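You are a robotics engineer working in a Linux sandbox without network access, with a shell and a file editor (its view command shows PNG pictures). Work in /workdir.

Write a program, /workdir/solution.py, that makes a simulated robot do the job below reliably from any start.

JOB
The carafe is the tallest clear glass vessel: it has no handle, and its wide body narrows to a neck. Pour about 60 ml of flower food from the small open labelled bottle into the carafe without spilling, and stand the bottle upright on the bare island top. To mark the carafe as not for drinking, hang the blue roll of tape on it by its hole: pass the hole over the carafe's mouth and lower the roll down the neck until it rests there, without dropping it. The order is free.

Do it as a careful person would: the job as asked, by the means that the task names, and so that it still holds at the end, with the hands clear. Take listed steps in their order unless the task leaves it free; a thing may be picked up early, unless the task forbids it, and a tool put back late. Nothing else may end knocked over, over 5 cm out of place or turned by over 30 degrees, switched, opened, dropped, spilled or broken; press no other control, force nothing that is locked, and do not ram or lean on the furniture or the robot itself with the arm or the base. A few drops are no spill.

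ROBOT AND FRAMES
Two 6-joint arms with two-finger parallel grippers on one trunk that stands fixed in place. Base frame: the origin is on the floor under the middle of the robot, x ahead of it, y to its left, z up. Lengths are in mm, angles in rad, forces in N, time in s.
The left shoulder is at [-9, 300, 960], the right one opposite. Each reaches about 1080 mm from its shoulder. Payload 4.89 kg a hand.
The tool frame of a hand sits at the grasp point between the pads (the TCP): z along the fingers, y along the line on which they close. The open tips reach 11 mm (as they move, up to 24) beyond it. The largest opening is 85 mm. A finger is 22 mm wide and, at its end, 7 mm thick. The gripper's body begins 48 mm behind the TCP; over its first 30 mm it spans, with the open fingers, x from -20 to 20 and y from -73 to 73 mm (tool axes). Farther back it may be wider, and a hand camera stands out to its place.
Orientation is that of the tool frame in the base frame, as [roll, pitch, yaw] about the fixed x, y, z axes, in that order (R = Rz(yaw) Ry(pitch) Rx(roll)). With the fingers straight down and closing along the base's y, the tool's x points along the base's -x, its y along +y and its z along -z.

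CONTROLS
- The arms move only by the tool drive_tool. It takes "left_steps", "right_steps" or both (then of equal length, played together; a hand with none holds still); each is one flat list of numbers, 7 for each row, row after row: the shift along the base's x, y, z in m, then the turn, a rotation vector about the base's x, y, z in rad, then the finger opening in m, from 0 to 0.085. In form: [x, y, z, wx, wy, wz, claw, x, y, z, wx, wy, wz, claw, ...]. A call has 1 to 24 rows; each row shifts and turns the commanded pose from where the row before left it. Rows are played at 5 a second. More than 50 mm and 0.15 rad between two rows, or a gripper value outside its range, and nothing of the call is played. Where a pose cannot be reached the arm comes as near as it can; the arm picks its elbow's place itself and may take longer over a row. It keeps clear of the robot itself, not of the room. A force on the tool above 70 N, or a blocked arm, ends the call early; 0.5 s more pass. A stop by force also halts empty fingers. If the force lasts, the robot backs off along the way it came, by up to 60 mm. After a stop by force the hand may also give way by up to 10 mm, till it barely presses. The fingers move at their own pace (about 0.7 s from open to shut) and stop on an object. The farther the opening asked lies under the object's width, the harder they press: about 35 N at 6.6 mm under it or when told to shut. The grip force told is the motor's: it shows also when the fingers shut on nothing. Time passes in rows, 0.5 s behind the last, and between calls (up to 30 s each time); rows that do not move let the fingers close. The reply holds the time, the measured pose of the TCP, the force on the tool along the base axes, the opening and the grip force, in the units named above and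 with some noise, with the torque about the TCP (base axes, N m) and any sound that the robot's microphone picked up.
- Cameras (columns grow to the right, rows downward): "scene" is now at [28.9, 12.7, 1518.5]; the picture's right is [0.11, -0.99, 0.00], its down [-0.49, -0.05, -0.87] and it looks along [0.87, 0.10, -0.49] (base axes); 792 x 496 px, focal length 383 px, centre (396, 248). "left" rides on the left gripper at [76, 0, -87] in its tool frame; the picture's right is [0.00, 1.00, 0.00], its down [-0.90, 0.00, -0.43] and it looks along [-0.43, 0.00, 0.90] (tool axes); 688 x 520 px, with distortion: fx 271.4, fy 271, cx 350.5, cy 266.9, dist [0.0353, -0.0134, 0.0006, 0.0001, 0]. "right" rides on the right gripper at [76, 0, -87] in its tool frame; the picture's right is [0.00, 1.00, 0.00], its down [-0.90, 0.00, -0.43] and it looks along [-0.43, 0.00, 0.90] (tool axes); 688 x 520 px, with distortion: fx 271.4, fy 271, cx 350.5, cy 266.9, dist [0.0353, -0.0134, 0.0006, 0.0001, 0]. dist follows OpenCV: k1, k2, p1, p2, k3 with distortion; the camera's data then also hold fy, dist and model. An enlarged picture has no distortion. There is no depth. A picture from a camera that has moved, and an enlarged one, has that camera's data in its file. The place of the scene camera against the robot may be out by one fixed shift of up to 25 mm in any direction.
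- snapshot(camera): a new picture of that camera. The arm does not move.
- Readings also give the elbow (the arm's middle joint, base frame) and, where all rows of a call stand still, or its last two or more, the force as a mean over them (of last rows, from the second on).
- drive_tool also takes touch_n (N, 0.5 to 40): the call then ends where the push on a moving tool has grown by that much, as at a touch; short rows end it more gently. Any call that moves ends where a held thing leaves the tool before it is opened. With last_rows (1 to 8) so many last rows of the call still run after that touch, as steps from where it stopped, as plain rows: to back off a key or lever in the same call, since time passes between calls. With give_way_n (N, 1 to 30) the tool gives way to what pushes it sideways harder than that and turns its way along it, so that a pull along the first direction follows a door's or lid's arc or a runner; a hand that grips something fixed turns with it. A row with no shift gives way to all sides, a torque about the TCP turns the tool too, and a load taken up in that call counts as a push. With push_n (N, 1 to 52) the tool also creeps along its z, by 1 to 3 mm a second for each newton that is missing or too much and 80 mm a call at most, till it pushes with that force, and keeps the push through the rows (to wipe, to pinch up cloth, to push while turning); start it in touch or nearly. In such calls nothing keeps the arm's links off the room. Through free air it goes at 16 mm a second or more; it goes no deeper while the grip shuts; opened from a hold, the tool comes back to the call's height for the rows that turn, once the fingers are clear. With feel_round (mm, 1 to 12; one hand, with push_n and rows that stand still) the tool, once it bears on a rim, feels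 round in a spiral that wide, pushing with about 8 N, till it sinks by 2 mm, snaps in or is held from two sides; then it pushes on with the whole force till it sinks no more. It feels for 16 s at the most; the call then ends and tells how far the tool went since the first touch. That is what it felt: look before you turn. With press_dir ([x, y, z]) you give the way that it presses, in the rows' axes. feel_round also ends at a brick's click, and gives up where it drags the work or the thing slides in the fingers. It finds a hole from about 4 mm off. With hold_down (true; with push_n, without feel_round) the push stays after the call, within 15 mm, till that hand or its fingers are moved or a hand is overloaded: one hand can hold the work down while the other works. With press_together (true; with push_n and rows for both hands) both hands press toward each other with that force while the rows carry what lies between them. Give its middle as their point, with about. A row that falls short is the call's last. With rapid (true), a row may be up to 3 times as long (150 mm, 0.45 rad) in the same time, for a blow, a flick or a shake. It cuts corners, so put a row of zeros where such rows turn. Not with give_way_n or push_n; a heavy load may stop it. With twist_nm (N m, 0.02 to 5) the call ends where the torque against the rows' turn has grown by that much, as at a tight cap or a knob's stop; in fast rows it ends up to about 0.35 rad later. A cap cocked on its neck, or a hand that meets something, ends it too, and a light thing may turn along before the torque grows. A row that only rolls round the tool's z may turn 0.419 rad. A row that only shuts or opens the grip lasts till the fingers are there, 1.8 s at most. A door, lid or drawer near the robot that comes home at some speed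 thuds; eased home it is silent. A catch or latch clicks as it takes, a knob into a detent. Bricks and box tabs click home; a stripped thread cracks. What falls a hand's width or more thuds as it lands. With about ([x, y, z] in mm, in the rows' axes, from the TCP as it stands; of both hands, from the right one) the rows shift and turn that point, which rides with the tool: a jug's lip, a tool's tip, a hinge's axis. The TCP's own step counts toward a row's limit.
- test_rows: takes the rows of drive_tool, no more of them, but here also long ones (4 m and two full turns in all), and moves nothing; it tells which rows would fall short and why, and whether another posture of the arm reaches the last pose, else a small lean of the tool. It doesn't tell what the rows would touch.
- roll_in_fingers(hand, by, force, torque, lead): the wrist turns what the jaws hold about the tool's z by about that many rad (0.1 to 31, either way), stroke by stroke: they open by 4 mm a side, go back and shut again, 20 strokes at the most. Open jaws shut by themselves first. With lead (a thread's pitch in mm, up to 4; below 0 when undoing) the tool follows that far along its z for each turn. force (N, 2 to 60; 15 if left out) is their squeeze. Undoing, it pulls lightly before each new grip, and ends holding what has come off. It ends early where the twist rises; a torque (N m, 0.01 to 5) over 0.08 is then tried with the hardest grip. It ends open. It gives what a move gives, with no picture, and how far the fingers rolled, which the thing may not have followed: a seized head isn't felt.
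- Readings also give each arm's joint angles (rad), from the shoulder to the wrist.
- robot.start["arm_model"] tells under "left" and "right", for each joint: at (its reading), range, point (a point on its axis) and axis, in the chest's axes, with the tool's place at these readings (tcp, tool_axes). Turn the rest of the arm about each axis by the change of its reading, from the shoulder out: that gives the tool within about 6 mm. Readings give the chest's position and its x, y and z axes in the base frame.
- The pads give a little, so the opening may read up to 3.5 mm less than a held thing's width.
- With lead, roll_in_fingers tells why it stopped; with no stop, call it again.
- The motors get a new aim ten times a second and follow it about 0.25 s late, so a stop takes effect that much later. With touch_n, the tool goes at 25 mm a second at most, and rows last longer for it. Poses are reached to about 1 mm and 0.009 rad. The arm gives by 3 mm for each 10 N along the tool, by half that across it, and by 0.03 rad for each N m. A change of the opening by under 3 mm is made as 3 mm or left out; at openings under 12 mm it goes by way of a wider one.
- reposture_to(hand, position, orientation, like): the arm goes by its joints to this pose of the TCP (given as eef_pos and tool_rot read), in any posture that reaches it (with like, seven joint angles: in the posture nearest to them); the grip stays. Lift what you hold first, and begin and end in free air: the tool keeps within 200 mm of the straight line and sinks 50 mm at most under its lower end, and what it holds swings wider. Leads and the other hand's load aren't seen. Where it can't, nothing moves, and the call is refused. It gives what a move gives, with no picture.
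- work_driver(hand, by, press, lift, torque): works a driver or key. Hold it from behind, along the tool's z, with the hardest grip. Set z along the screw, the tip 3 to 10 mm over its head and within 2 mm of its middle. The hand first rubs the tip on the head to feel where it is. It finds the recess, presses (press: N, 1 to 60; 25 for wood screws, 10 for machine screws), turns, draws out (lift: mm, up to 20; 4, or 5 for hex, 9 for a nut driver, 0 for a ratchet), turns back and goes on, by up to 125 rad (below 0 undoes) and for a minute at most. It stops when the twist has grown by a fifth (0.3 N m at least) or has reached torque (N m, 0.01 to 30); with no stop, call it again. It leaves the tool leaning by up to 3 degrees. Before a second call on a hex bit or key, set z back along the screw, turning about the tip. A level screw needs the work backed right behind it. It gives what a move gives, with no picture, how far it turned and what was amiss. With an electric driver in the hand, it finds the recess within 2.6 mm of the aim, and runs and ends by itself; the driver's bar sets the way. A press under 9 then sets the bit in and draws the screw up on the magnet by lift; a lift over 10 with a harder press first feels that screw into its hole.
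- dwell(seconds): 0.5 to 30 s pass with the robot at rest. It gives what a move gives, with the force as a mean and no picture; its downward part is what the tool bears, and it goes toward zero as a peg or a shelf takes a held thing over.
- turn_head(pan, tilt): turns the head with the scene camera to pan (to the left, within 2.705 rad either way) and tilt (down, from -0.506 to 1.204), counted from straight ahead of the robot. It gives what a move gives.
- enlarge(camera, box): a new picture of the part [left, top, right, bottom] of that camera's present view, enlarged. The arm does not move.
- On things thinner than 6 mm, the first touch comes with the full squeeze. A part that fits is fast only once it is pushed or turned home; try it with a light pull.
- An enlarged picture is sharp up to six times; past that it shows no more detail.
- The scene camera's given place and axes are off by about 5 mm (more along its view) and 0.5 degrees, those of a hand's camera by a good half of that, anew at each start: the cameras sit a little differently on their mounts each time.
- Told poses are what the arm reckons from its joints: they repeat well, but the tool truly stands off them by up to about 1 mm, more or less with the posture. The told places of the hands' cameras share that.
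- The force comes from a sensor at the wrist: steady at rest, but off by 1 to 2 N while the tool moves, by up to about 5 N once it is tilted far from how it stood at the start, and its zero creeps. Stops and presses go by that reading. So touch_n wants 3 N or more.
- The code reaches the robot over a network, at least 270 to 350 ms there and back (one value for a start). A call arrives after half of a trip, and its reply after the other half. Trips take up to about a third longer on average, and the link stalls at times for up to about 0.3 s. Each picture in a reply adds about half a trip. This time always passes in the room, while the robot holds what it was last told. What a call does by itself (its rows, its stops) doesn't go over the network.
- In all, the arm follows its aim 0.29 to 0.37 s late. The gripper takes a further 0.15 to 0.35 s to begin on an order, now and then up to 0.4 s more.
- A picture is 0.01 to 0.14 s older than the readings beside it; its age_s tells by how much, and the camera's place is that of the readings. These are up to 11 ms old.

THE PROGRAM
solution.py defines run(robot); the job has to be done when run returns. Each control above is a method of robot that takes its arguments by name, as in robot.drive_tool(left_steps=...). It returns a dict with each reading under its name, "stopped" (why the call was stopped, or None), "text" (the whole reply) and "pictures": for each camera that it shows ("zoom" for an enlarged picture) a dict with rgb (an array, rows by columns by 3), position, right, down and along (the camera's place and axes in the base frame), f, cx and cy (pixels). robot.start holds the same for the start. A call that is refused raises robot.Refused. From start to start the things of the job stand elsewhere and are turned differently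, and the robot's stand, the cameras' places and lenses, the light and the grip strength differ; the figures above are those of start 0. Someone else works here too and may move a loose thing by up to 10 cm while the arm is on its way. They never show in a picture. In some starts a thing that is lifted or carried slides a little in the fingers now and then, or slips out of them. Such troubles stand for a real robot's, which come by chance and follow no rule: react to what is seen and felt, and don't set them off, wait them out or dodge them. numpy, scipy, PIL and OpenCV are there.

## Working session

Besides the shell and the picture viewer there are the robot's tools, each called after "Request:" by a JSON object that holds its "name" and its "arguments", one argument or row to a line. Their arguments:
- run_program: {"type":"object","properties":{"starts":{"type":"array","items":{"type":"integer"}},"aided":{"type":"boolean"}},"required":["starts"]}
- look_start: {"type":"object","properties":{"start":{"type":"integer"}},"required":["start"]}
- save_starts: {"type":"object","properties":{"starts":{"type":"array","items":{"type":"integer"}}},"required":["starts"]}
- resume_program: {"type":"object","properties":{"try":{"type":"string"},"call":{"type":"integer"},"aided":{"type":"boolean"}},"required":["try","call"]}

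Start 0 reads:
clock: 0.0
left_eef_pos: [379.5, 81.6, 1360.8]
left_tool_rot: [3.141, 0.0, -3.141]
left_contact_force: [0.0, 0.0, 0.0]
left_torque: [0.0, 0.0, 0.0]
left_grip_width: 85.1
left_finger_force: 0.1
left_joint angles: [0.522, 0.047, 0.0, 0.932, 0.979, 1.571, 0.522]
left_elbow: [74.0, 404.1, 1384.7]
right_eef_pos: [317.9, -221.9, 1361.5]
right_tool_rot: [3.14, 0.001, -3.141]
right_contact_force: [0.0, 0.0, 0.0]
right_torque: [0.0, 0.0, 0.0]
right_grip_width: 85.1
right_finger_force: 0.0
right_joint angles: [0.229, -0.281, 0.0, 1.21, 0.93, 1.569, 0.23]
right_elbow: [-56.9, -439.8, 1367.9]
chest position: [0.0, -0.0, 960.0]
chest axes: [[1.0, -0.0002, 0.0], [0.0002, 1.0, 0.0], [0.0, 0.0, 1.0]]
head pan, tilt: [0.11, 0.513]
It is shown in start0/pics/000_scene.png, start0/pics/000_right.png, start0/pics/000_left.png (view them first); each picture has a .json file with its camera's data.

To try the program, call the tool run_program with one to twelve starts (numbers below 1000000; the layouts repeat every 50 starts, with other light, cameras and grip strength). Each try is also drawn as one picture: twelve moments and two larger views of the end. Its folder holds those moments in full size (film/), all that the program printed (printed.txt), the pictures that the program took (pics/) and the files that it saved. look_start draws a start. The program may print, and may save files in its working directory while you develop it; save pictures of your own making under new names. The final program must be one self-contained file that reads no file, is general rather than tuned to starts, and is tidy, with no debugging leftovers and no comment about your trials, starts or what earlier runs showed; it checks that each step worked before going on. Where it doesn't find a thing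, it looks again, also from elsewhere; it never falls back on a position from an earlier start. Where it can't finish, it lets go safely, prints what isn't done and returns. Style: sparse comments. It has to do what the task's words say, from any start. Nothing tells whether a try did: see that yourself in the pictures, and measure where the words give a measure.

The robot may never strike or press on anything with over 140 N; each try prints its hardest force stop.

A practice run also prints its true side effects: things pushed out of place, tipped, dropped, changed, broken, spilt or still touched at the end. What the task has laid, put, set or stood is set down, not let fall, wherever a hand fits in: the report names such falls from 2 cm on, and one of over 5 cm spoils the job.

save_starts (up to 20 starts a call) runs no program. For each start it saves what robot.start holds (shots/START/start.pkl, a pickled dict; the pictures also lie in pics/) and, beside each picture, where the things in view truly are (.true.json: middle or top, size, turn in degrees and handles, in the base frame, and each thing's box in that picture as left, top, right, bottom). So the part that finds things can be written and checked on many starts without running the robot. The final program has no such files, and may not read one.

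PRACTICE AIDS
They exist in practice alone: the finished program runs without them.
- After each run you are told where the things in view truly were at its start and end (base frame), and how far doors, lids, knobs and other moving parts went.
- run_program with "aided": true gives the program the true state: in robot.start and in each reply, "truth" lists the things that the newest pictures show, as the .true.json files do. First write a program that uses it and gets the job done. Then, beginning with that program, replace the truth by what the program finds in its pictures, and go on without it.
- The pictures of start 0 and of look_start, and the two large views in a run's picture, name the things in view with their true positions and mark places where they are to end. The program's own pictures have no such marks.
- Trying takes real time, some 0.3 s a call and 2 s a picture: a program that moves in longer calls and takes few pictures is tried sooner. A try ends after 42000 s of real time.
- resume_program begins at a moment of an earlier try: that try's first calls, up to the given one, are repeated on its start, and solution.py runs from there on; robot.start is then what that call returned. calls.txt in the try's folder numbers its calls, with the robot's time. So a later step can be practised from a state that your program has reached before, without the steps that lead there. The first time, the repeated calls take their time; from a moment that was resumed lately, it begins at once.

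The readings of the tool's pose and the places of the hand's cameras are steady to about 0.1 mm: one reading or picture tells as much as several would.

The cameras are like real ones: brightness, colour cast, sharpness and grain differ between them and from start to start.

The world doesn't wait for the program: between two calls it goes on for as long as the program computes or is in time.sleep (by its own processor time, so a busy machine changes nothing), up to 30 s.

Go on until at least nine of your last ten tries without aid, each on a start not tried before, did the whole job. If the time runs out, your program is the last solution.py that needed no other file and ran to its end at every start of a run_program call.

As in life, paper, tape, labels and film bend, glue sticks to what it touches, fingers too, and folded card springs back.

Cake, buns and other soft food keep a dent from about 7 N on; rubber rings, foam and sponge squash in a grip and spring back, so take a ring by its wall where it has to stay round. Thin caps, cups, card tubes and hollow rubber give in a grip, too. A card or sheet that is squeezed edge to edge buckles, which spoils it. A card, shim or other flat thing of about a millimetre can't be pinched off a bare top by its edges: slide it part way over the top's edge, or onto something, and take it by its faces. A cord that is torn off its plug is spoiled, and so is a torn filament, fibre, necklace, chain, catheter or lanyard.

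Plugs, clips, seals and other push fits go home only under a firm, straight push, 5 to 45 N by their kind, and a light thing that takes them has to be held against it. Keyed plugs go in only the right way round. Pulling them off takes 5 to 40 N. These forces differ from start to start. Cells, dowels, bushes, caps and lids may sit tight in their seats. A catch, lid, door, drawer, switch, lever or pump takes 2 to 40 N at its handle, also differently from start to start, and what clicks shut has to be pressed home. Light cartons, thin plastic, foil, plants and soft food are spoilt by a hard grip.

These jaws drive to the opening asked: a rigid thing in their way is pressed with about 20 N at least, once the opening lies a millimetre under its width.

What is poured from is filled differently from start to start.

```bash
cd /workdir; ls -laR . | head -50; cat start0/pics/*.json; nproc; free -g; python3 -c "import cv2, numpy, scipy; print(cv2.__version__, numpy.__version__, scipy.__version__)"
```

```text
.:
total 16
drwxr-xr-x  4 agent agent 4096 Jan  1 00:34 .
drwxr-xr-x 22 root  root  4096 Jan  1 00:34 ..
drwxr-xr-x  2 agent agent 4096 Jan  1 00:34 pics
drwxr-xr-x  3 agent agent 4096 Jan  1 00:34 start0

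./pics:
total 8
drwxr-xr-x 2 agent agent 4096 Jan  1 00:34 .
drwxr-xr-x 4 agent agent 4096 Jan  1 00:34 ..

./start0:
total 12
drwxr-xr-x 3 agent agent 4096 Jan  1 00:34 .
drwxr-xr-x 4 agent agent 4096 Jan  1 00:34 ..
drwxr-xr-x 2 agent agent 4096 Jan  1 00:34 pics

./start0/pics:
total 1600
drwxr-xr-x 2 agent agent   4096 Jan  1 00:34 .
drwxr-xr-x 3 agent agent   4096 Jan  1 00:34 ..
-rw-r--r-- 1 agent agent    269 Jan  1  1970 000_left.json
-rw-r--r-- 1 agent agent 565890 Jan  1  1970 000_left.png
-rw-r--r-- 1 agent agent    272 Jan  1  1970 000_right.json
-rw-r--r-- 1 agent agent 447095 Jan  1  1970 000_right.png
-rw-r--r-- 1 agent agent    193 Jan  1  1970 000_scene.json
-rw-r--r-- 1 agent agent 597202 Jan  1  1970 000_scene.png
{"position": [303.0, 81.9, 1448.2], "right": [-0.002, 1.0, 0.0004], "down": [0.9028, 0.0017, 0.4301], "along": [0.4301, 0.0012, -0.9028], "f": 271.4, "cx": 350.5, "cy": 266.9, "fy": 271.0, "dist": [0.0353, -0.0134, 0.0006, 0.0001, 0], "model": "radial", "age_s": 0.019}{"position": [241.1, -222.1, 1449.0], "right": [-0.0014, 1.0, 0.0019], "down": [0.9015, 0.0004, 0.4327], "along": [0.4327, 0.0023, -0.9015], "f": 271.4, "cx": 350.5, "cy": 266.9, "fy": 271.0, "dist": [0.0353, -0.0134, 0.0006, 0.0001, 0], "model": "radial", "age_s": 0.013}{"position": [28.9, 12.7, 1518.5], "right": [0.1092, -0.994, 0.0], "down": [-0.4882, -0.0536, -0.8711], "along": [0.8659, 0.0951, -0.4911], "f": 383.2, "cx": 396.0, "cy": 248.0, "age_s": 0.028}2
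               total        used        free      shared  buff/cache   available
Mem:               3           0           3           0           0           3
Swap:              0           0           0
4.12.0 2.3.5 1.16.1
```

View /workdir/start0/pics/000_scene.png

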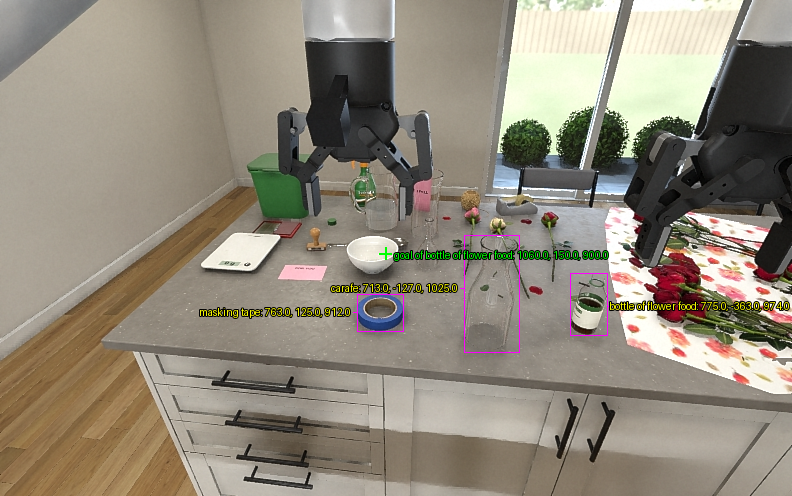

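View /workdir/start0/pics/000_left.png

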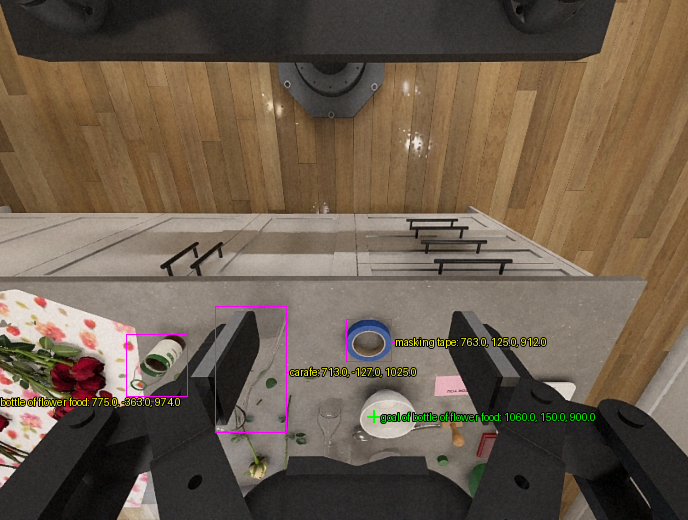

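View /workdir/start0/pics/000_right.png

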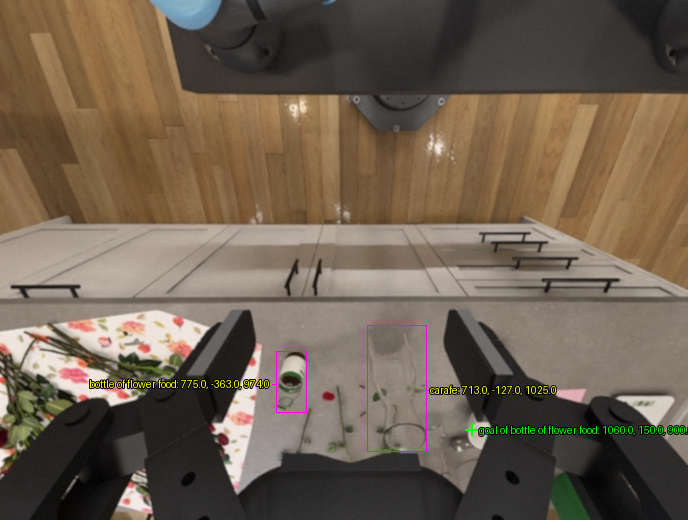

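Request:
{"name": "save_starts", "arguments": {
  "starts": [0,1,2,3,4,5,6,7,8,9,10,11,12,13,14,15,16,17,18,19]
}}

```text
shots/0: start.pkl, pics/000_scene.true.json, pics/000_right.true.json, pics/000_left.true.json
shots/1: start.pkl, pics/000_scene.true.json, pics/000_right.true.json, pics/000_left.true.json
shots/2: start.pkl, pics/000_scene.true.json, pics/000_right.true.json, pics/000_left.true.json
shots/3: start.pkl, pics/000_scene.true.json, pics/000_right.true.json, pics/000_left.true.json
shots/4: start.pkl, pics/000_scene.true.json, pics/000_right.true.json, pics/000_left.true.json
shots/5: start.pkl, pics/000_scene.true.json, pics/000_right.true.json, pics/000_left.true.json
shots/6: start.pkl, pics/000_scene.true.json, pics/000_right.true.json, pics/000_left.true.json
shots/7: start.pkl, pics/000_scene.true.json, pics/000_right.true.json, pics/000_left.true.json
shots/8: start.pkl, pics/000_scene.true.json, pics/000_right.true.json, pics/000_left.true.json
shots/9: start.pkl, pics/000_scene.true.json, pics/000_right.true.json, pics/000_left.true.json
shots/10: start.pkl, pics/000_scene.true.json, pics/000_right.true.json, pics/000_left.true.json
shots/11: start.pkl, pics/000_scene.true.json, pics/000_right.true.json, pics/000_left.true.json
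shots/12: start.pkl, pics/000_scene.true.json, pics/000_right.true.json, pics/000_left.true.json
shots/13: start.pkl, pics/000_scene.true.json, pics/000_right.true.json, pics/000_left.true.json
shots/14: start.pkl, pics/000_scene.true.json, pics/000_right.true.json, pics/000_left.true.json
shots/15: start.pkl, pics/000_scene.true.json, pics/000_right.true.json, pics/000_left.true.json
shots/16: start.pkl, pics/000_scene.true.json, pics/000_right.true.json, pics/000_left.true.json
shots/17: start.pkl, pics/000_scene.true.json, pics/000_right.true.json, pics/000_left.true.json
shots/18: start.pkl, pics/000_scene.true.json, pics/000_right.true.json, pics/000_left.true.json
shots/19: start.pkl, pics/000_scene.true.json, pics/000_right.true.json, pics/000_left.true.json
```

```bash
cd /workdir; cat shots/0/pics/000_scene.true.json; echo; ls shots/0 shots/0/pics; python3 -c "
import pickle
s=pickle.load(open('shots/0/start.pkl','rb'))
for k,v in s.items():
    if k=='pictures':
        for c,p in v.items(): print(c,{a:(b if a!='rgb' else b.shape) for a,b in p.items()})
    else: print(k,repr(v))
"
```

```text
{"time_s": 0.0, "things": [{"name": "bottle of flower food", "centre": [775.0, -363.0, 974.0], "size": [56.0, 56.0, 148.0], "yaw": 138.0, "tilt": 0, "foot_top_z": [900.0, 1048.0], "box": [570, 273, 607, 335]}, {"name": "carafe", "centre": [713.0, -127.0, 1025.0], "size": [98.0, 98.0, 250.0], "yaw": -1.0, "tilt": 0, "foot_top_z": [900.0, 1150.0], "box": [464, 235, 519, 352]}, {"name": "island top", "top": [1060.0, 150.0, 900.0], "size": [1140.0, 880.0], "yaw": -90.0}, {"name": "masking tape", "centre": [763.0, 125.0, 912.0], "size": [112.0, 112.0, 25.0], "yaw": 167.0, "tilt": 0, "foot_top_z": [900.0, 925.0], "box": [357, 294, 403, 331]}]}
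shots/0:
pics
start.pkl

shots/0/pics:
000_left.json
000_left.png
000_left.true.json
000_right.json
000_right.png
000_right.true.json
000_scene.json
000_scene.png
000_scene.true.json
stopped None
text 'clock: 0.0\nleft_eef_pos: [379.5, 81.6, 1360.8]\nleft_tool_rot: [3.141, 0.0, -3.141]\nleft_contact_force: [0.0, 0.0, 0.0]\nleft_torque: [0.0, 0.0, 0.0]\nleft_grip_width: 85.1\nleft_finger_force: 0.1\nleft_joint angles: [0.522, 0.047, 0.0, 0.932, 0.979, 1.571, 0.522]\nleft_elbow: [74.0, 404.1, 1384.7]\nright_eef_pos: [317.9, -221.9, 1361.5]\nright_tool_rot: [3.14, 0.001, -3.141]\nright_contact_force: [0.0, 0.0, 0.0]\nright_torque: [0.0, 0.0, 0.0]\nright_grip_width: 85.1\nright_finger_force: 0.0\nright_joint angles: [0.229, -0.281, 0.0, 1.21, 0.93, 1.569, 0.23]\nright_elbow: [-56.9, -439.8, 1367.9]\nchest position: [0.0, -0.0, 960.0]\nchest axes: [[1.0, -0.0002, 0.0], [0.0002, 1.0, 0.0], [0.0, 0.0, 1.0]]\nhead pan, tilt: [0.11, 0.513]'
clock 0.0
left_eef_pos [379.5, 81.6, 1360.8]
left_tool_rot [3.141, 0.0, -3.141]
left_contact_force [0.0, 0.0, 0.0]
left_torque [0.0, 0.0, 0.0]
left_grip_width 85.1
left_finger_force 0.1
left_joint angles [0.522, 0.047, 0.0, 0.932, 0.979, 1.571, 0.522]
left_elbow [74.0, 404.1, 1384.7]
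right_eef_pos [317.9, -221.9, 1361.5]
right_tool_rot [3.14, 0.001, -3.141]
right_contact_force [0.0, 0.0, 0.0]
right_torque [0.0, 0.0, 0.0]
right_grip_width 85.1
right_finger_force 0.0
right_joint angles [0.229, -0.281, 0.0, 1.21, 0.93, 1.569, 0.23]
right_elbow [-56.9, -439.8, 1367.9]
chest position [0.0, -0.0, 960.0]
chest axes [[1.0, -0.0002, 0.0], [0.0002, 1.0, 0.0], [0.0, 0.0, 1.0]]
head pan, tilt [0.11, 0.513]
scene {'position': array([  28.9,   12.7, 1518.5]), 'right': array([ 0.1092, -0.994 ,  0.    ]), 'down': array([-0.4882, -0.0536, -0.8711]), 'along': array([ 0.8659,  0.0951, -0.4911]), 'f': 383.2, 'cx': 396.0, 'cy': 248.0, 'age_s': 0.028, 'rgb': (496, 792, 3)}
right {'position': array([ 241.1, -222.1, 1449. ]), 'right': array([-0.0014,  1.    ,  0.0019]), 'down': array([9.015e-01, 4.000e-04, 4.327e-01]), 'along': array([ 0.4327,  0.0023, -0.9015]), 'f': 271.4, 'cx': 350.5, 'cy': 266.9, 'fy': 271.0, 'dist': array([ 0.0353, -0.0134,  0.0006,  0.0001,  0.    ]), 'model': 'radial', 'age_s': 0.013, 'rgb': (520, 688, 3)}
left {'position': array([ 303. ,   81.9, 1448.2]), 'right': array([-2.e-03,  1.e+00,  4.e-04]), 'down': array([0.9028, 0.0017, 0.4301]), 'along': array([ 0.4301,  0.0012, -0.9028]), 'f': 271.4, 'cx': 350.5, 'cy': 266.9, 'fy': 271.0, 'dist': array([ 0.0353, -0.0134,  0.0006,  0.0001,  0.    ]), 'model': 'radial', 'age_s': 0.019, 'rgb': (520, 688, 3)}
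arm_model {'left': {'at': [0.52203, 0.0473, 0.0, 0.9327, 0.97965, 1.57062, 0.52203], 'range': [[-2.96706, 2.96706], [-1.65806, 1.95477], [0.0, 0.0], [0.03491, 2.86234], [-1.15192, 4.76475], [-2.96706, 2.96706], [-3.05433, 3.05433]], 'point': [[60.0, 420.0, 0.0], [-8.8, 300.4, 0.0], [-8.8, 300.4, 0.0], [73.9, 403.9, 424.5], [356.1, 241.6, 642.9], [292.8, 131.5, 642.9], [379.4, 81.7, 542.9]], 'axis': [[0.0, 0.0, -1.0], [0.4986, 0.8668, 0.0], [0.0, 0.0, 0.0], [0.4986, 0.8668, 0.0], [-0.4986, -0.8668, 0.0], [0.8668, -0.4986, -0.0003], [0.0003, 0.0, 1.0]], 'slides': [False, False, False, False, False, False, False], 'tcp': [379.4, 81.7, 400.8], 'tool_axes': [[-1.0, 0.0, 0.0003], [0.0, 1.0, 0.0], [-0.0003, 0.0, -1.0]]}, 'right': {'at': [0.22951, -0.2817, 0.0, 1.20916, 0.93026, 1.56975, 0.23003], 'range': [[-2.96706, 2.96706], [-1.65806, 1.95477], [0.0, 0.0], [0.03491, 2.86234], [-1.15192, 4.76475], [-2.96706, 2.96706], [-3.05433, 3.05433]], 'point': [[60.0, -420.0, 0.0], [28.6, -285.6, 0.0], [28.6, -285.6, 0.0], [-56.6, -440.1, 408.2], [248.8, -368.7, 643.4], [219.9, -245.1, 643.4], [317.5, -222.1, 543.7]], 'axis': [[0.0, 0.0, 1.0], [-0.2275, 0.9738, 0.0], [0.0, 0.0, 0.0], [-0.2275, 0.9738, 0.0], [0.2275, -0.9738, 0.0], [-0.9738, -0.2275, -0.0028], [0.0025, 0.0016, -1.0]], 'slides': [False, False, False, False, False, False, False], 'tcp': [317.9, -221.9, 401.6], 'tool_axes': [[-1.0, 0.0006, -0.0025], [0.0005, 1.0, 0.0016], [0.0025, 0.0016, -1.0]]}}
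```

```bash
cd /workdir; python3 -c "
import json
for i in range(20):
    t=json.load(open(f'shots/{i}/pics/000_scene.true.json'))
    print(i, json.dumps(t)[:900])
"
```

```text
0 {"time_s": 0.0, "things": [{"name": "bottle of flower food", "centre": [775.0, -363.0, 974.0], "size": [56.0, 56.0, 148.0], "yaw": 138.0, "tilt": 0, "foot_top_z": [900.0, 1048.0], "box": [570, 273, 607, 335]}, {"name": "carafe", "centre": [713.0, -127.0, 1025.0], "size": [98.0, 98.0, 250.0], "yaw": -1.0, "tilt": 0, "foot_top_z": [900.0, 1150.0], "box": [464, 235, 519, 352]}, {"name": "island top", "top": [1060.0, 150.0, 900.0], "size": [1140.0, 880.0], "yaw": -90.0}, {"name": "masking tape", "centre": [763.0, 125.0, 912.0], "size": [112.0, 112.0, 25.0], "yaw": 167.0, "tilt": 0, "foot_top_z": [900.0, 925.0], "box": [357, 294, 403, 331]}]}
1 {"time_s": 0.0, "things": [{"name": "bottle of flower food", "centre": [790.0, -105.0, 974.0], "size": [56.0, 56.0, 148.0], "yaw": 98.0, "tilt": 0, "foot_top_z": [900.0, 1048.0], "box": [429, 303, 453, 361]}, {"name": "carafe", "centre": [859.0, 3.0, 1025.0], "size": [98.0, 98.0, 250.0], "yaw": -96.0, "tilt": 0, "foot_top_z": [900.0, 1150.0], "box": [379, 250, 416, 349]}, {"name": "island top", "top": [1060.0, 200.0, 900.0], "size": [1140.0, 880.0], "yaw": -90.0}, {"name": "masking tape", "centre": [750.0, 319.0, 912.0], "size": [112.0, 112.0, 25.0], "yaw": -96.0, "tilt": 0, "foot_top_z": [900.0, 925.0], "box": [244, 345, 294, 384]}]}
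2 {"time_s": 0.0, "things": [{"name": "bottle of flower food", "centre": [609.0, -109.0, 974.0], "size": [56.0, 56.0, 148.0], "yaw": 34.0, "tilt": 0, "foot_top_z": [900.0, 1048.0], "box": [513, 283, 554, 354]}, {"name": "carafe", "centre": [793.0, -22.0, 1025.0], "size": [98.0, 98.0, 250.0], "yaw": 110.0, "tilt": 0, "foot_top_z": [900.0, 1150.0], "box": [462, 174, 517, 292]}, {"name": "island top", "top": [1010.0, 150.0, 900.0], "size": [1140.0, 880.0], "yaw": -90.0}, {"name": "masking tape", "centre": [619.0, 92.0, 912.0], "size": [112.0, 112.0, 25.0], "yaw": -115.0, "tilt": 0, "foot_top_z": [900.0, 925.0], "box": [398, 299, 454, 348]}]}
3 {"time_s": 0.0, "things": [{"name": "bottle of flower food", "centre": [592.0, -113.0, 974.0], "size": [56.0, 56.0, 148.0], "yaw": 111.0, "tilt": 0, "foot_top_z": [900.0, 1048.0], "box": [504, 284, 541, 347]}, {"name": "carafe", "centre": [660.0, 41.0, 1025.0], "size": [98.0, 98.0, 250.0], "yaw": -9.0, "tilt": 0, "foot_top_z": [900.0, 1150.0], "box": [430, 206, 478, 318]}, {"name": "island top", "top": [1010.0, 200.0, 900.0], "size": [1140.0, 880.0], "yaw": -90.0}, {"name": "masking tape", "centre": [753.0, 260.0, 912.0], "size": [112.0, 112.0, 25.0], "yaw": 2.0, "tilt": 0, "foot_top_z": [900.0, 925.0], "box": [354, 250, 395, 282]}]}
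4 {"time_s": 0.0, "things": [{"name": "bottle of flower food", "centre": [715.0, -81.0, 974.0], "size": [56.0, 56.0, 148.0], "yaw": -120.0, "tilt": 0, "foot_top_z": [900.0, 1048.0], "box": [424, 266, 451, 325]}, {"name": "carafe", "centre": [712.0, 85.0, 1025.0], "size": [98.0, 98.0, 250.0], "yaw": 76.0, "tilt": 0, "foot_top_z": [900.0, 1150.0], "box": [343, 218, 387, 331]}, {"name": "island top", "top": [1110.0, 250.0, 900.0], "size": [1140.0, 880.0], "yaw": -90.0}, {"name": "masking tape", "centre": [785.0, 319.0, 912.0], "size": [112.0, 112.0, 25.0], "yaw": -172.0, "tilt": 0, "foot_top_z": [900.0, 925.0], "box": [253, 278, 301, 312]}]}
5 {"time_s": 0.0, "things": [{"name": "bottle of flower food", "centre": [768.0, -324.0, 974.0], "size": [56.0, 56.0, 148.0], "yaw": 179.0, "tilt": 0, "foot_top_z": [900.0, 1048.0], "box": [564, 215, 603, 278]}, {"name": "carafe", "centre": [805.0, -175.0, 1025.0], "size": [98.0, 98.0, 250.0], "yaw": -90.0, "tilt": 0, "foot_top_z": [900.0, 1150.0], "box": [489, 155, 548, 269]}, {"name": "island top", "top": [1060.0, 150.0, 900.0], "size": [1140.0, 880.0], "yaw": -90.0}, {"name": "masking tape", "centre": [669.0, -28.0, 912.0], "size": [112.0, 112.0, 25.0], "yaw": 4.0, "tilt": 0, "foot_top_z": [900.0, 925.0], "box": [423, 266, 476, 310]}]}
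6 {"time_s": 0.0, "things": [{"name": "bottle of flower food", "centre": [673.0, -278.0, 974.0], "size": [56.0, 56.0, 148.0], "yaw": -177.0, "tilt": 0, "foot_top_z": [900.0, 1048.0], "box": [528, 292, 562, 353]}, {"name": "carafe", "centre": [761.0, -4.0, 1025.0], "size": [98.0, 98.0, 250.0], "yaw": -118.0, "tilt": 0, "foot_top_z": [900.0, 1150.0], "box": [408, 225, 447, 327]}, {"name": "island top", "top": [1060.0, 250.0, 900.0], "size": [1140.0, 880.0], "yaw": -90.0}, {"name": "masking tape", "centre": [779.0, 183.0, 912.0], "size": [112.0, 112.0, 25.0], "yaw": -128.0, "tilt": 0, "foot_top_z": [900.0, 925.0], "box": [337, 289, 378, 322]}]}
7 {"time_s": 0.0, "things": [{"name": "bottle of flower food", "centre": [706.0, -181.0, 974.0], "size": [56.0, 56.0, 148.0], "yaw": -128.0, "tilt": 0, "foot_top_z": [900.0, 1048.0], "box": [532, 231, 569, 292]}, {"name": "carafe", "centre": [692.0, -69.0, 1025.0], "size": [98.0, 98.0, 250.0], "yaw": 77.0, "tilt": 0, "foot_top_z": [900.0, 1150.0], "box": [474, 178, 536, 295]}, {"name": "island top", "top": [1010.0, 200.0, 900.0], "size": [1140.0, 880.0], "yaw": -90.0}, {"name": "masking tape", "centre": [737.0, 144.0, 912.0], "size": [112.0, 112.0, 25.0], "yaw": 32.0, "tilt": 0, "foot_top_z": [900.0, 925.0], "box": [388, 235, 433, 271]}]}
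8 {"time_s": 0.0, "things": [{"name": "bottle of flower food", "centre": [664.0, -62.0, 974.0], "size": [56.0, 56.0, 148.0], "yaw": -177.0, "tilt": 0, "foot_top_z": [900.0, 1048.0], "box": [408, 219, 432, 271]}, {"name": "carafe", "centre": [799.0, 21.0, 1025.0], "size": [98.0, 98.0, 250.0], "yaw": 151.0, "tilt": 0, "foot_top_z": [900.0, 1150.0], "box": [369, 149, 405, 244]}, {"name": "island top", "top": [1060.0, 200.0, 900.0], "size": [1140.0, 880.0], "yaw": -90.0}, {"name": "masking tape", "centre": [646.0, 40.0, 912.0], "size": [112.0, 112.0, 25.0], "yaw": 1.0, "tilt": 0, "foot_top_z": [900.0, 925.0], "box": [358, 249, 402, 286]}]}
9 {"time_s": 0.0, "things": [{"name": "bottle of flower food", "centre": [634.0, -338.0, 974.0], "size": [56.0, 56.0, 148.0], "yaw": 100.0, "tilt": 0, "foot_top_z": [900.0, 1048.0], "box": [549, 234, 589, 295]}, {"name": "carafe", "centre": [726.0, 12.0, 1025.0], "size": [98.0, 98.0, 250.0], "yaw": 7.0, "tilt": 0, "foot_top_z": [900.0, 1150.0], "box": [397, 157, 438, 263]}, {"name": "island top", "top": [1060.0, 150.0, 900.0], "size": [1140.0, 880.0], "yaw": -90.0}, {"name": "masking tape", "centre": [731.0, 194.0, 912.0], "size": [112.0, 112.0, 25.0], "yaw": 146.0, "tilt": 0, "foot_top_z": [900.0, 925.0], "box": [325, 226, 368, 260]}]}
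10 {"time_s": 0.0, "things": [{"name": "bottle of flower food", "centre": [653.0, -367.0, 974.0], "size": [56.0, 56.0, 148.0], "yaw": -14.0, "tilt": 0, "foot_top_z": [900.0, 1048.0], "box": [607, 274, 656, 342]}, {"name": "carafe", "centre": [641.0, -225.0, 1025.0], "size": [98.0, 98.0, 250.0], "yaw": 154.0, "tilt": 0, "foot_top_z": [900.0, 1150.0], "box": [527, 217, 607, 347]}, {"name": "island top", "top": [1010.0, 150.0, 900.0], "size": [1140.0, 880.0], "yaw": -90.0}, {"name": "masking tape", "centre": [746.0, 53.0, 912.0], "size": [112.0, 112.0, 25.0], "yaw": 4.0, "tilt": 0, "foot_top_z": [900.0, 925.0], "box": [400, 262, 448, 301]}]}
11 {"time_s": 0.0, "things": [{"name": "bottle of flower food", "centre": [648.0, -290.0, 974.0], "size": [56.0, 56.0, 148.0], "yaw": -62.0, "tilt": 0, "foot_top_z": [900.0, 1048.0], "box": [584, 286, 630, 355]}, {"name": "carafe", "centre": [718.0, -76.0, 1025.0], "size": [98.0, 98.0, 250.0], "yaw": 110.0, "tilt": 0, "foot_top_z": [900.0, 1150.0], "box": [468, 203, 527, 324]}, {"name": "island top", "top": [1010.0, 200.0, 900.0], "size": [1140.0, 880.0], "yaw": -90.0}, {"name": "masking tape", "centre": [619.0, 203.0, 912.0], "size": [112.0, 112.0, 25.0], "yaw": -72.0, "tilt": 0, "foot_top_z": [900.0, 925.0], "box": [332, 298, 385, 344]}]}
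12 {"time_s": 0.0, "things": [{"name": "bottle of flower food", "centre": [925.0, -62.0, 974.0], "size": [56.0, 56.0, 148.0], "yaw": 47.0, "tilt": 0, "foot_top_z": [900.0, 1048.0]}, {"name": "carafe", "centre": [777.0, -62.0, 1025.0], "size": [98.0, 98.0, 250.0], "yaw": 10.0, "tilt": 0, "foot_top_z": [900.0, 1150.0], "box": [419, 152, 464, 261]}, {"name": "island top", "top": [1110.0, 150.0, 900.0], "size": [1140.0, 880.0], "yaw": -90.0}, {"name": "masking tape", "centre": [810.0, 253.0, 912.0], "size": [112.0, 112.0, 25.0], "yaw": -118.0, "tilt": 0, "foot_top_z": [900.0, 925.0], "box": [296, 218, 340, 250]}]}
13 {"time_s": 0.0, "things": [{"name": "bottle of flower food", "centre": [788.0, -250.0, 974.0], "size": [56.0, 56.0, 148.0], "yaw": 142.0, "tilt": 0, "foot_top_z": [900.0, 1048.0], "box": [481, 287, 503, 335]}, {"name": "carafe", "centre": [751.0, -90.0, 1025.0], "size": [98.0, 98.0, 250.0], "yaw": -145.0, "tilt": 0, "foot_top_z": [900.0, 1150.0], "box": [423, 257, 459, 347]}, {"name": "island top", "top": [1110.0, 150.0, 900.0], "size": [1140.0, 880.0], "yaw": -90.0}, {"name": "masking tape", "centre": [760.0, 187.0, 912.0], "size": [112.0, 112.0, 25.0], "yaw": 105.0, "tilt": 0, "foot_top_z": [900.0, 925.0], "box": [329, 315, 367, 346]}]}
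14 {"time_s": 0.0, "things": [{"name": "bottle of flower food", "centre": [820.0, -140.0, 974.0], "size": [56.0, 56.0, 148.0], "yaw": 159.0, "tilt": 0, "foot_top_z": [900.0, 1048.0], "box": [405, 227, 425, 273]}, {"name": "carafe", "centre": [678.0, -52.0, 1025.0], "size": [98.0, 98.0, 250.0], "yaw": -145.0, "tilt": 0, "foot_top_z": [900.0, 1150.0], "box": [368, 212, 408, 315]}, {"name": "island top", "top": [1060.0, 200.0, 900.0], "size": [1140.0, 880.0], "yaw": -90.0}, {"name": "masking tape", "centre": [787.0, 176.0, 912.0], "size": [112.0, 112.0, 25.0], "yaw": -56.0, "tilt": 0, "foot_top_z": [900.0, 925.0], "box": [284, 264, 326, 295]}]}
15 {"time_s": 0.0, "things": [{"name": "bottle of flower food", "centre": [757.0, -351.0, 974.0], "size": [56.0, 56.0, 148.0], "yaw": -102.0, "tilt": 0, "foot_top_z": [900.0, 1048.0], "box": [439, 188, 465, 247]}, {"name": "carafe", "centre": [716.0, -97.0, 1025.0], "size": [98.0, 98.0, 250.0], "yaw": 82.0, "tilt": 0, "foot_top_z": [900.0, 1150.0], "box": [325, 160, 373, 279]}, {"name": "island top", "top": [1110.0, 200.0, 900.0], "size": [1140.0, 880.0], "yaw": -90.0}, {"name": "masking tape", "centre": [729.0, 165.0, 912.0], "size": [112.0, 112.0, 25.0], "yaw": -152.0, "tilt": 0, "foot_top_z": [900.0, 925.0], "box": [206, 255, 261, 297]}]}
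16 {"time_s": 0.0, "things": [{"name": "bottle of flower food", "centre": [629.0, -389.0, 974.0], "size": [56.0, 56.0, 148.0], "yaw": -135.0, "tilt": 0, "foot_top_z": [900.0, 1048.0], "box": [607, 287, 655, 352]}, {"name": "carafe", "centre": [783.0, -170.0, 1025.0], "size": [98.0, 98.0, 250.0], "yaw": 170.0, "tilt": 0, "foot_top_z": [900.0, 1150.0], "box": [492, 195, 548, 300]}, {"name": "island top", "top": [1060.0, 150.0, 900.0], "size": [1140.0, 880.0], "yaw": -90.0}, {"name": "masking tape", "centre": [751.0, 92.0, 912.0], "size": [112.0, 112.0, 25.0], "yaw": -125.0, "tilt": 0, "foot_top_z": [900.0, 925.0], "box": [390, 265, 433, 299]}]}
17 {"time_s": 0.0, "things": [{"name": "bottle of flower food", "centre": [725.0, -164.0, 974.0], "size": [56.0, 56.0, 148.0], "yaw": -56.0, "tilt": 0, "foot_top_z": [900.0, 1048.0], "box": [502, 315, 534, 380]}, {"name": "carafe", "centre": [764.0, -41.0, 1025.0], "size": [98.0, 98.0, 250.0], "yaw": -163.0, "tilt": 0, "foot_top_z": [900.0, 1150.0], "box": [438, 255, 485, 370]}, {"name": "island top", "top": [1110.0, 200.0, 900.0], "size": [1140.0, 880.0], "yaw": -90.0}, {"name": "masking tape", "centre": [812.0, 160.0, 912.0], "size": [112.0, 112.0, 25.0], "yaw": 62.0, "tilt": 0, "foot_top_z": [900.0, 925.0], "box": [355, 317, 400, 353]}]}
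18 {"time_s": 0.0, "things": [{"name": "bottle of flower food", "centre": [682.0, -129.0, 974.0], "size": [56.0, 56.0, 148.0], "yaw": -62.0, "tilt": 0, "foot_top_z": [900.0, 1048.0], "box": [418, 262, 446, 328]}, {"name": "carafe", "centre": [675.0, 170.0, 1025.0], "size": [98.0, 98.0, 250.0], "yaw": -118.0, "tilt": 0, "foot_top_z": [900.0, 1150.0], "box": [255, 218, 316, 343]}, {"name": "island top", "top": [1060.0, 250.0, 900.0], "size": [1140.0, 880.0], "yaw": -90.0}, {"name": "masking tape", "centre": [803.0, 368.0, 912.0], "size": [112.0, 112.0, 25.0], "yaw": -16.0, "tilt": 0, "foot_top_z": [900.0, 925.0], "box": [191, 272, 243, 310]}]}
19 {"time_s": 0.0, "things": [{"name": "bottle of flower food", "centre": [858.0, -139.0, 974.0], "size": [56.0, 56.0, 148.0], "yaw": -150.0, "tilt": 0, "foot_top_z": [900.0, 1048.0], "box": [337, 225, 358, 271]}, {"name": "carafe", "centre": [708.0, -43.0, 1025.0], "size": [98.0, 98.0, 250.0], "yaw": -28.0, "tilt": 0, "foot_top_z": [900.0, 1150.0], "box": [293, 217, 342, 315]}, {"name": "island top", "top": [1110.0, 200.0, 900.0], "size": [1140.0, 880.0], "yaw": -90.0}, {"name": "masking tape", "centre": [801.0, 231.0, 912.0], "size": [112.0, 112.0, 25.0], "yaw": -43.0, "tilt": 0, "foot_top_z": [900.0, 925.0], "box": [196, 281, 243, 316]}]}
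```

Request:
{"name": "save_starts", "arguments": {
  "starts": [20,21,22,23,24,25,26,27,28,29,30,31,32,33,34,35,36,37,38,39]
}}

```text
shots/20: start.pkl, pics/000_scene.true.json, pics/000_right.true.json, pics/000_left.true.json
shots/21: start.pkl, pics/000_scene.true.json, pics/000_right.true.json, pics/000_left.true.json
shots/22: start.pkl, pics/000_scene.true.json, pics/000_right.true.json, pics/000_left.true.json
shots/23: start.pkl, pics/000_scene.true.json, pics/000_right.true.json, pics/000_left.true.json
shots/24: start.pkl, pics/000_scene.true.json, pics/000_right.true.json, pics/000_left.true.json
shots/25: start.pkl, pics/000_scene.true.json, pics/000_right.true.json, pics/000_left.true.json
shots/26: start.pkl, pics/000_scene.true.json, pics/000_right.true.json, pics/000_left.true.json
shots/27: start.pkl, pics/000_scene.true.json, pics/000_right.true.json, pics/000_left.true.json
shots/28: start.pkl, pics/000_scene.true.json, pics/000_right.true.json, pics/000_left.true.json
shots/29: start.pkl, pics/000_scene.true.json, pics/000_right.true.json, pics/000_left.true.json
shots/30: start.pkl, pics/000_scene.true.json, pics/000_right.true.json, pics/000_left.true.json
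shots/31: start.pkl, pics/000_scene.true.json, pics/000_right.true.json, pics/000_left.true.json
shots/32: start.pkl, pics/000_scene.true.json, pics/000_right.true.json, pics/000_left.true.json
shots/33: start.pkl, pics/000_scene.true.json, pics/000_right.true.json, pics/000_left.true.json
shots/34: start.pkl, pics/000_scene.true.json, pics/000_right.true.json, pics/000_left.true.json
shots/35: start.pkl, pics/000_scene.true.json, pics/000_right.true.json, pics/000_left.true.json
shots/36: start.pkl, pics/000_scene.true.json, pics/000_right.true.json, pics/000_left.true.json
shots/37: start.pkl, pics/000_scene.true.json, pics/000_right.true.json, pics/000_left.true.json
shots/38: start.pkl, pics/000_scene.true.json, pics/000_right.true.json, pics/000_left.true.json
shots/39: start.pkl, pics/000_scene.true.json, pics/000_right.true.json, pics/000_left.true.json
```

```bash
cd /workdir; mkdir -p v; cat > mont.py <<'E'
import sys, cv2, numpy as np
def mont(ims, cols, out, scale=1.0):
    ims=[cv2.imread(i) if isinstance(i,str) else i for i in ims]
    if scale!=1: ims=[cv2.resize(i,None,fx=scale,fy=scale,interpolation=cv2.INTER_AREA if scale<1 else cv2.INTER_CUBIC) for i in ims]
    h=max(i.shape[0] for i in ims); w=max(i.shape[1] for i in ims)
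    rows=(len(ims)+cols-1)//cols
    M=np.zeros((rows*h,cols*w,3),np.uint8)
    for k,i in enumerate(ims):
        if i.ndim==2: i=cv2.cvtColor(i,cv2.COLOR_GRAY2BGR)
        M[k//cols*h:k//cols*h+i.shape[0],k%cols*w:k%cols*w+i.shape[1]]=i
    cv2.imwrite(out,M)
if __name__=='__main__':
    mont(sys.argv[4:],int(sys.argv[2]),sys.argv[1],float(sys.argv[3]))
E
python3 mont.py v/a.png 2 1 shots/{1,2,3,4,5,6}/pics/000_scene.png;python3 mont.py v/b.png 2 1 shots/{7,8,12,13,14,18}/pics/000_scene.png
```

```text
(no output)
```

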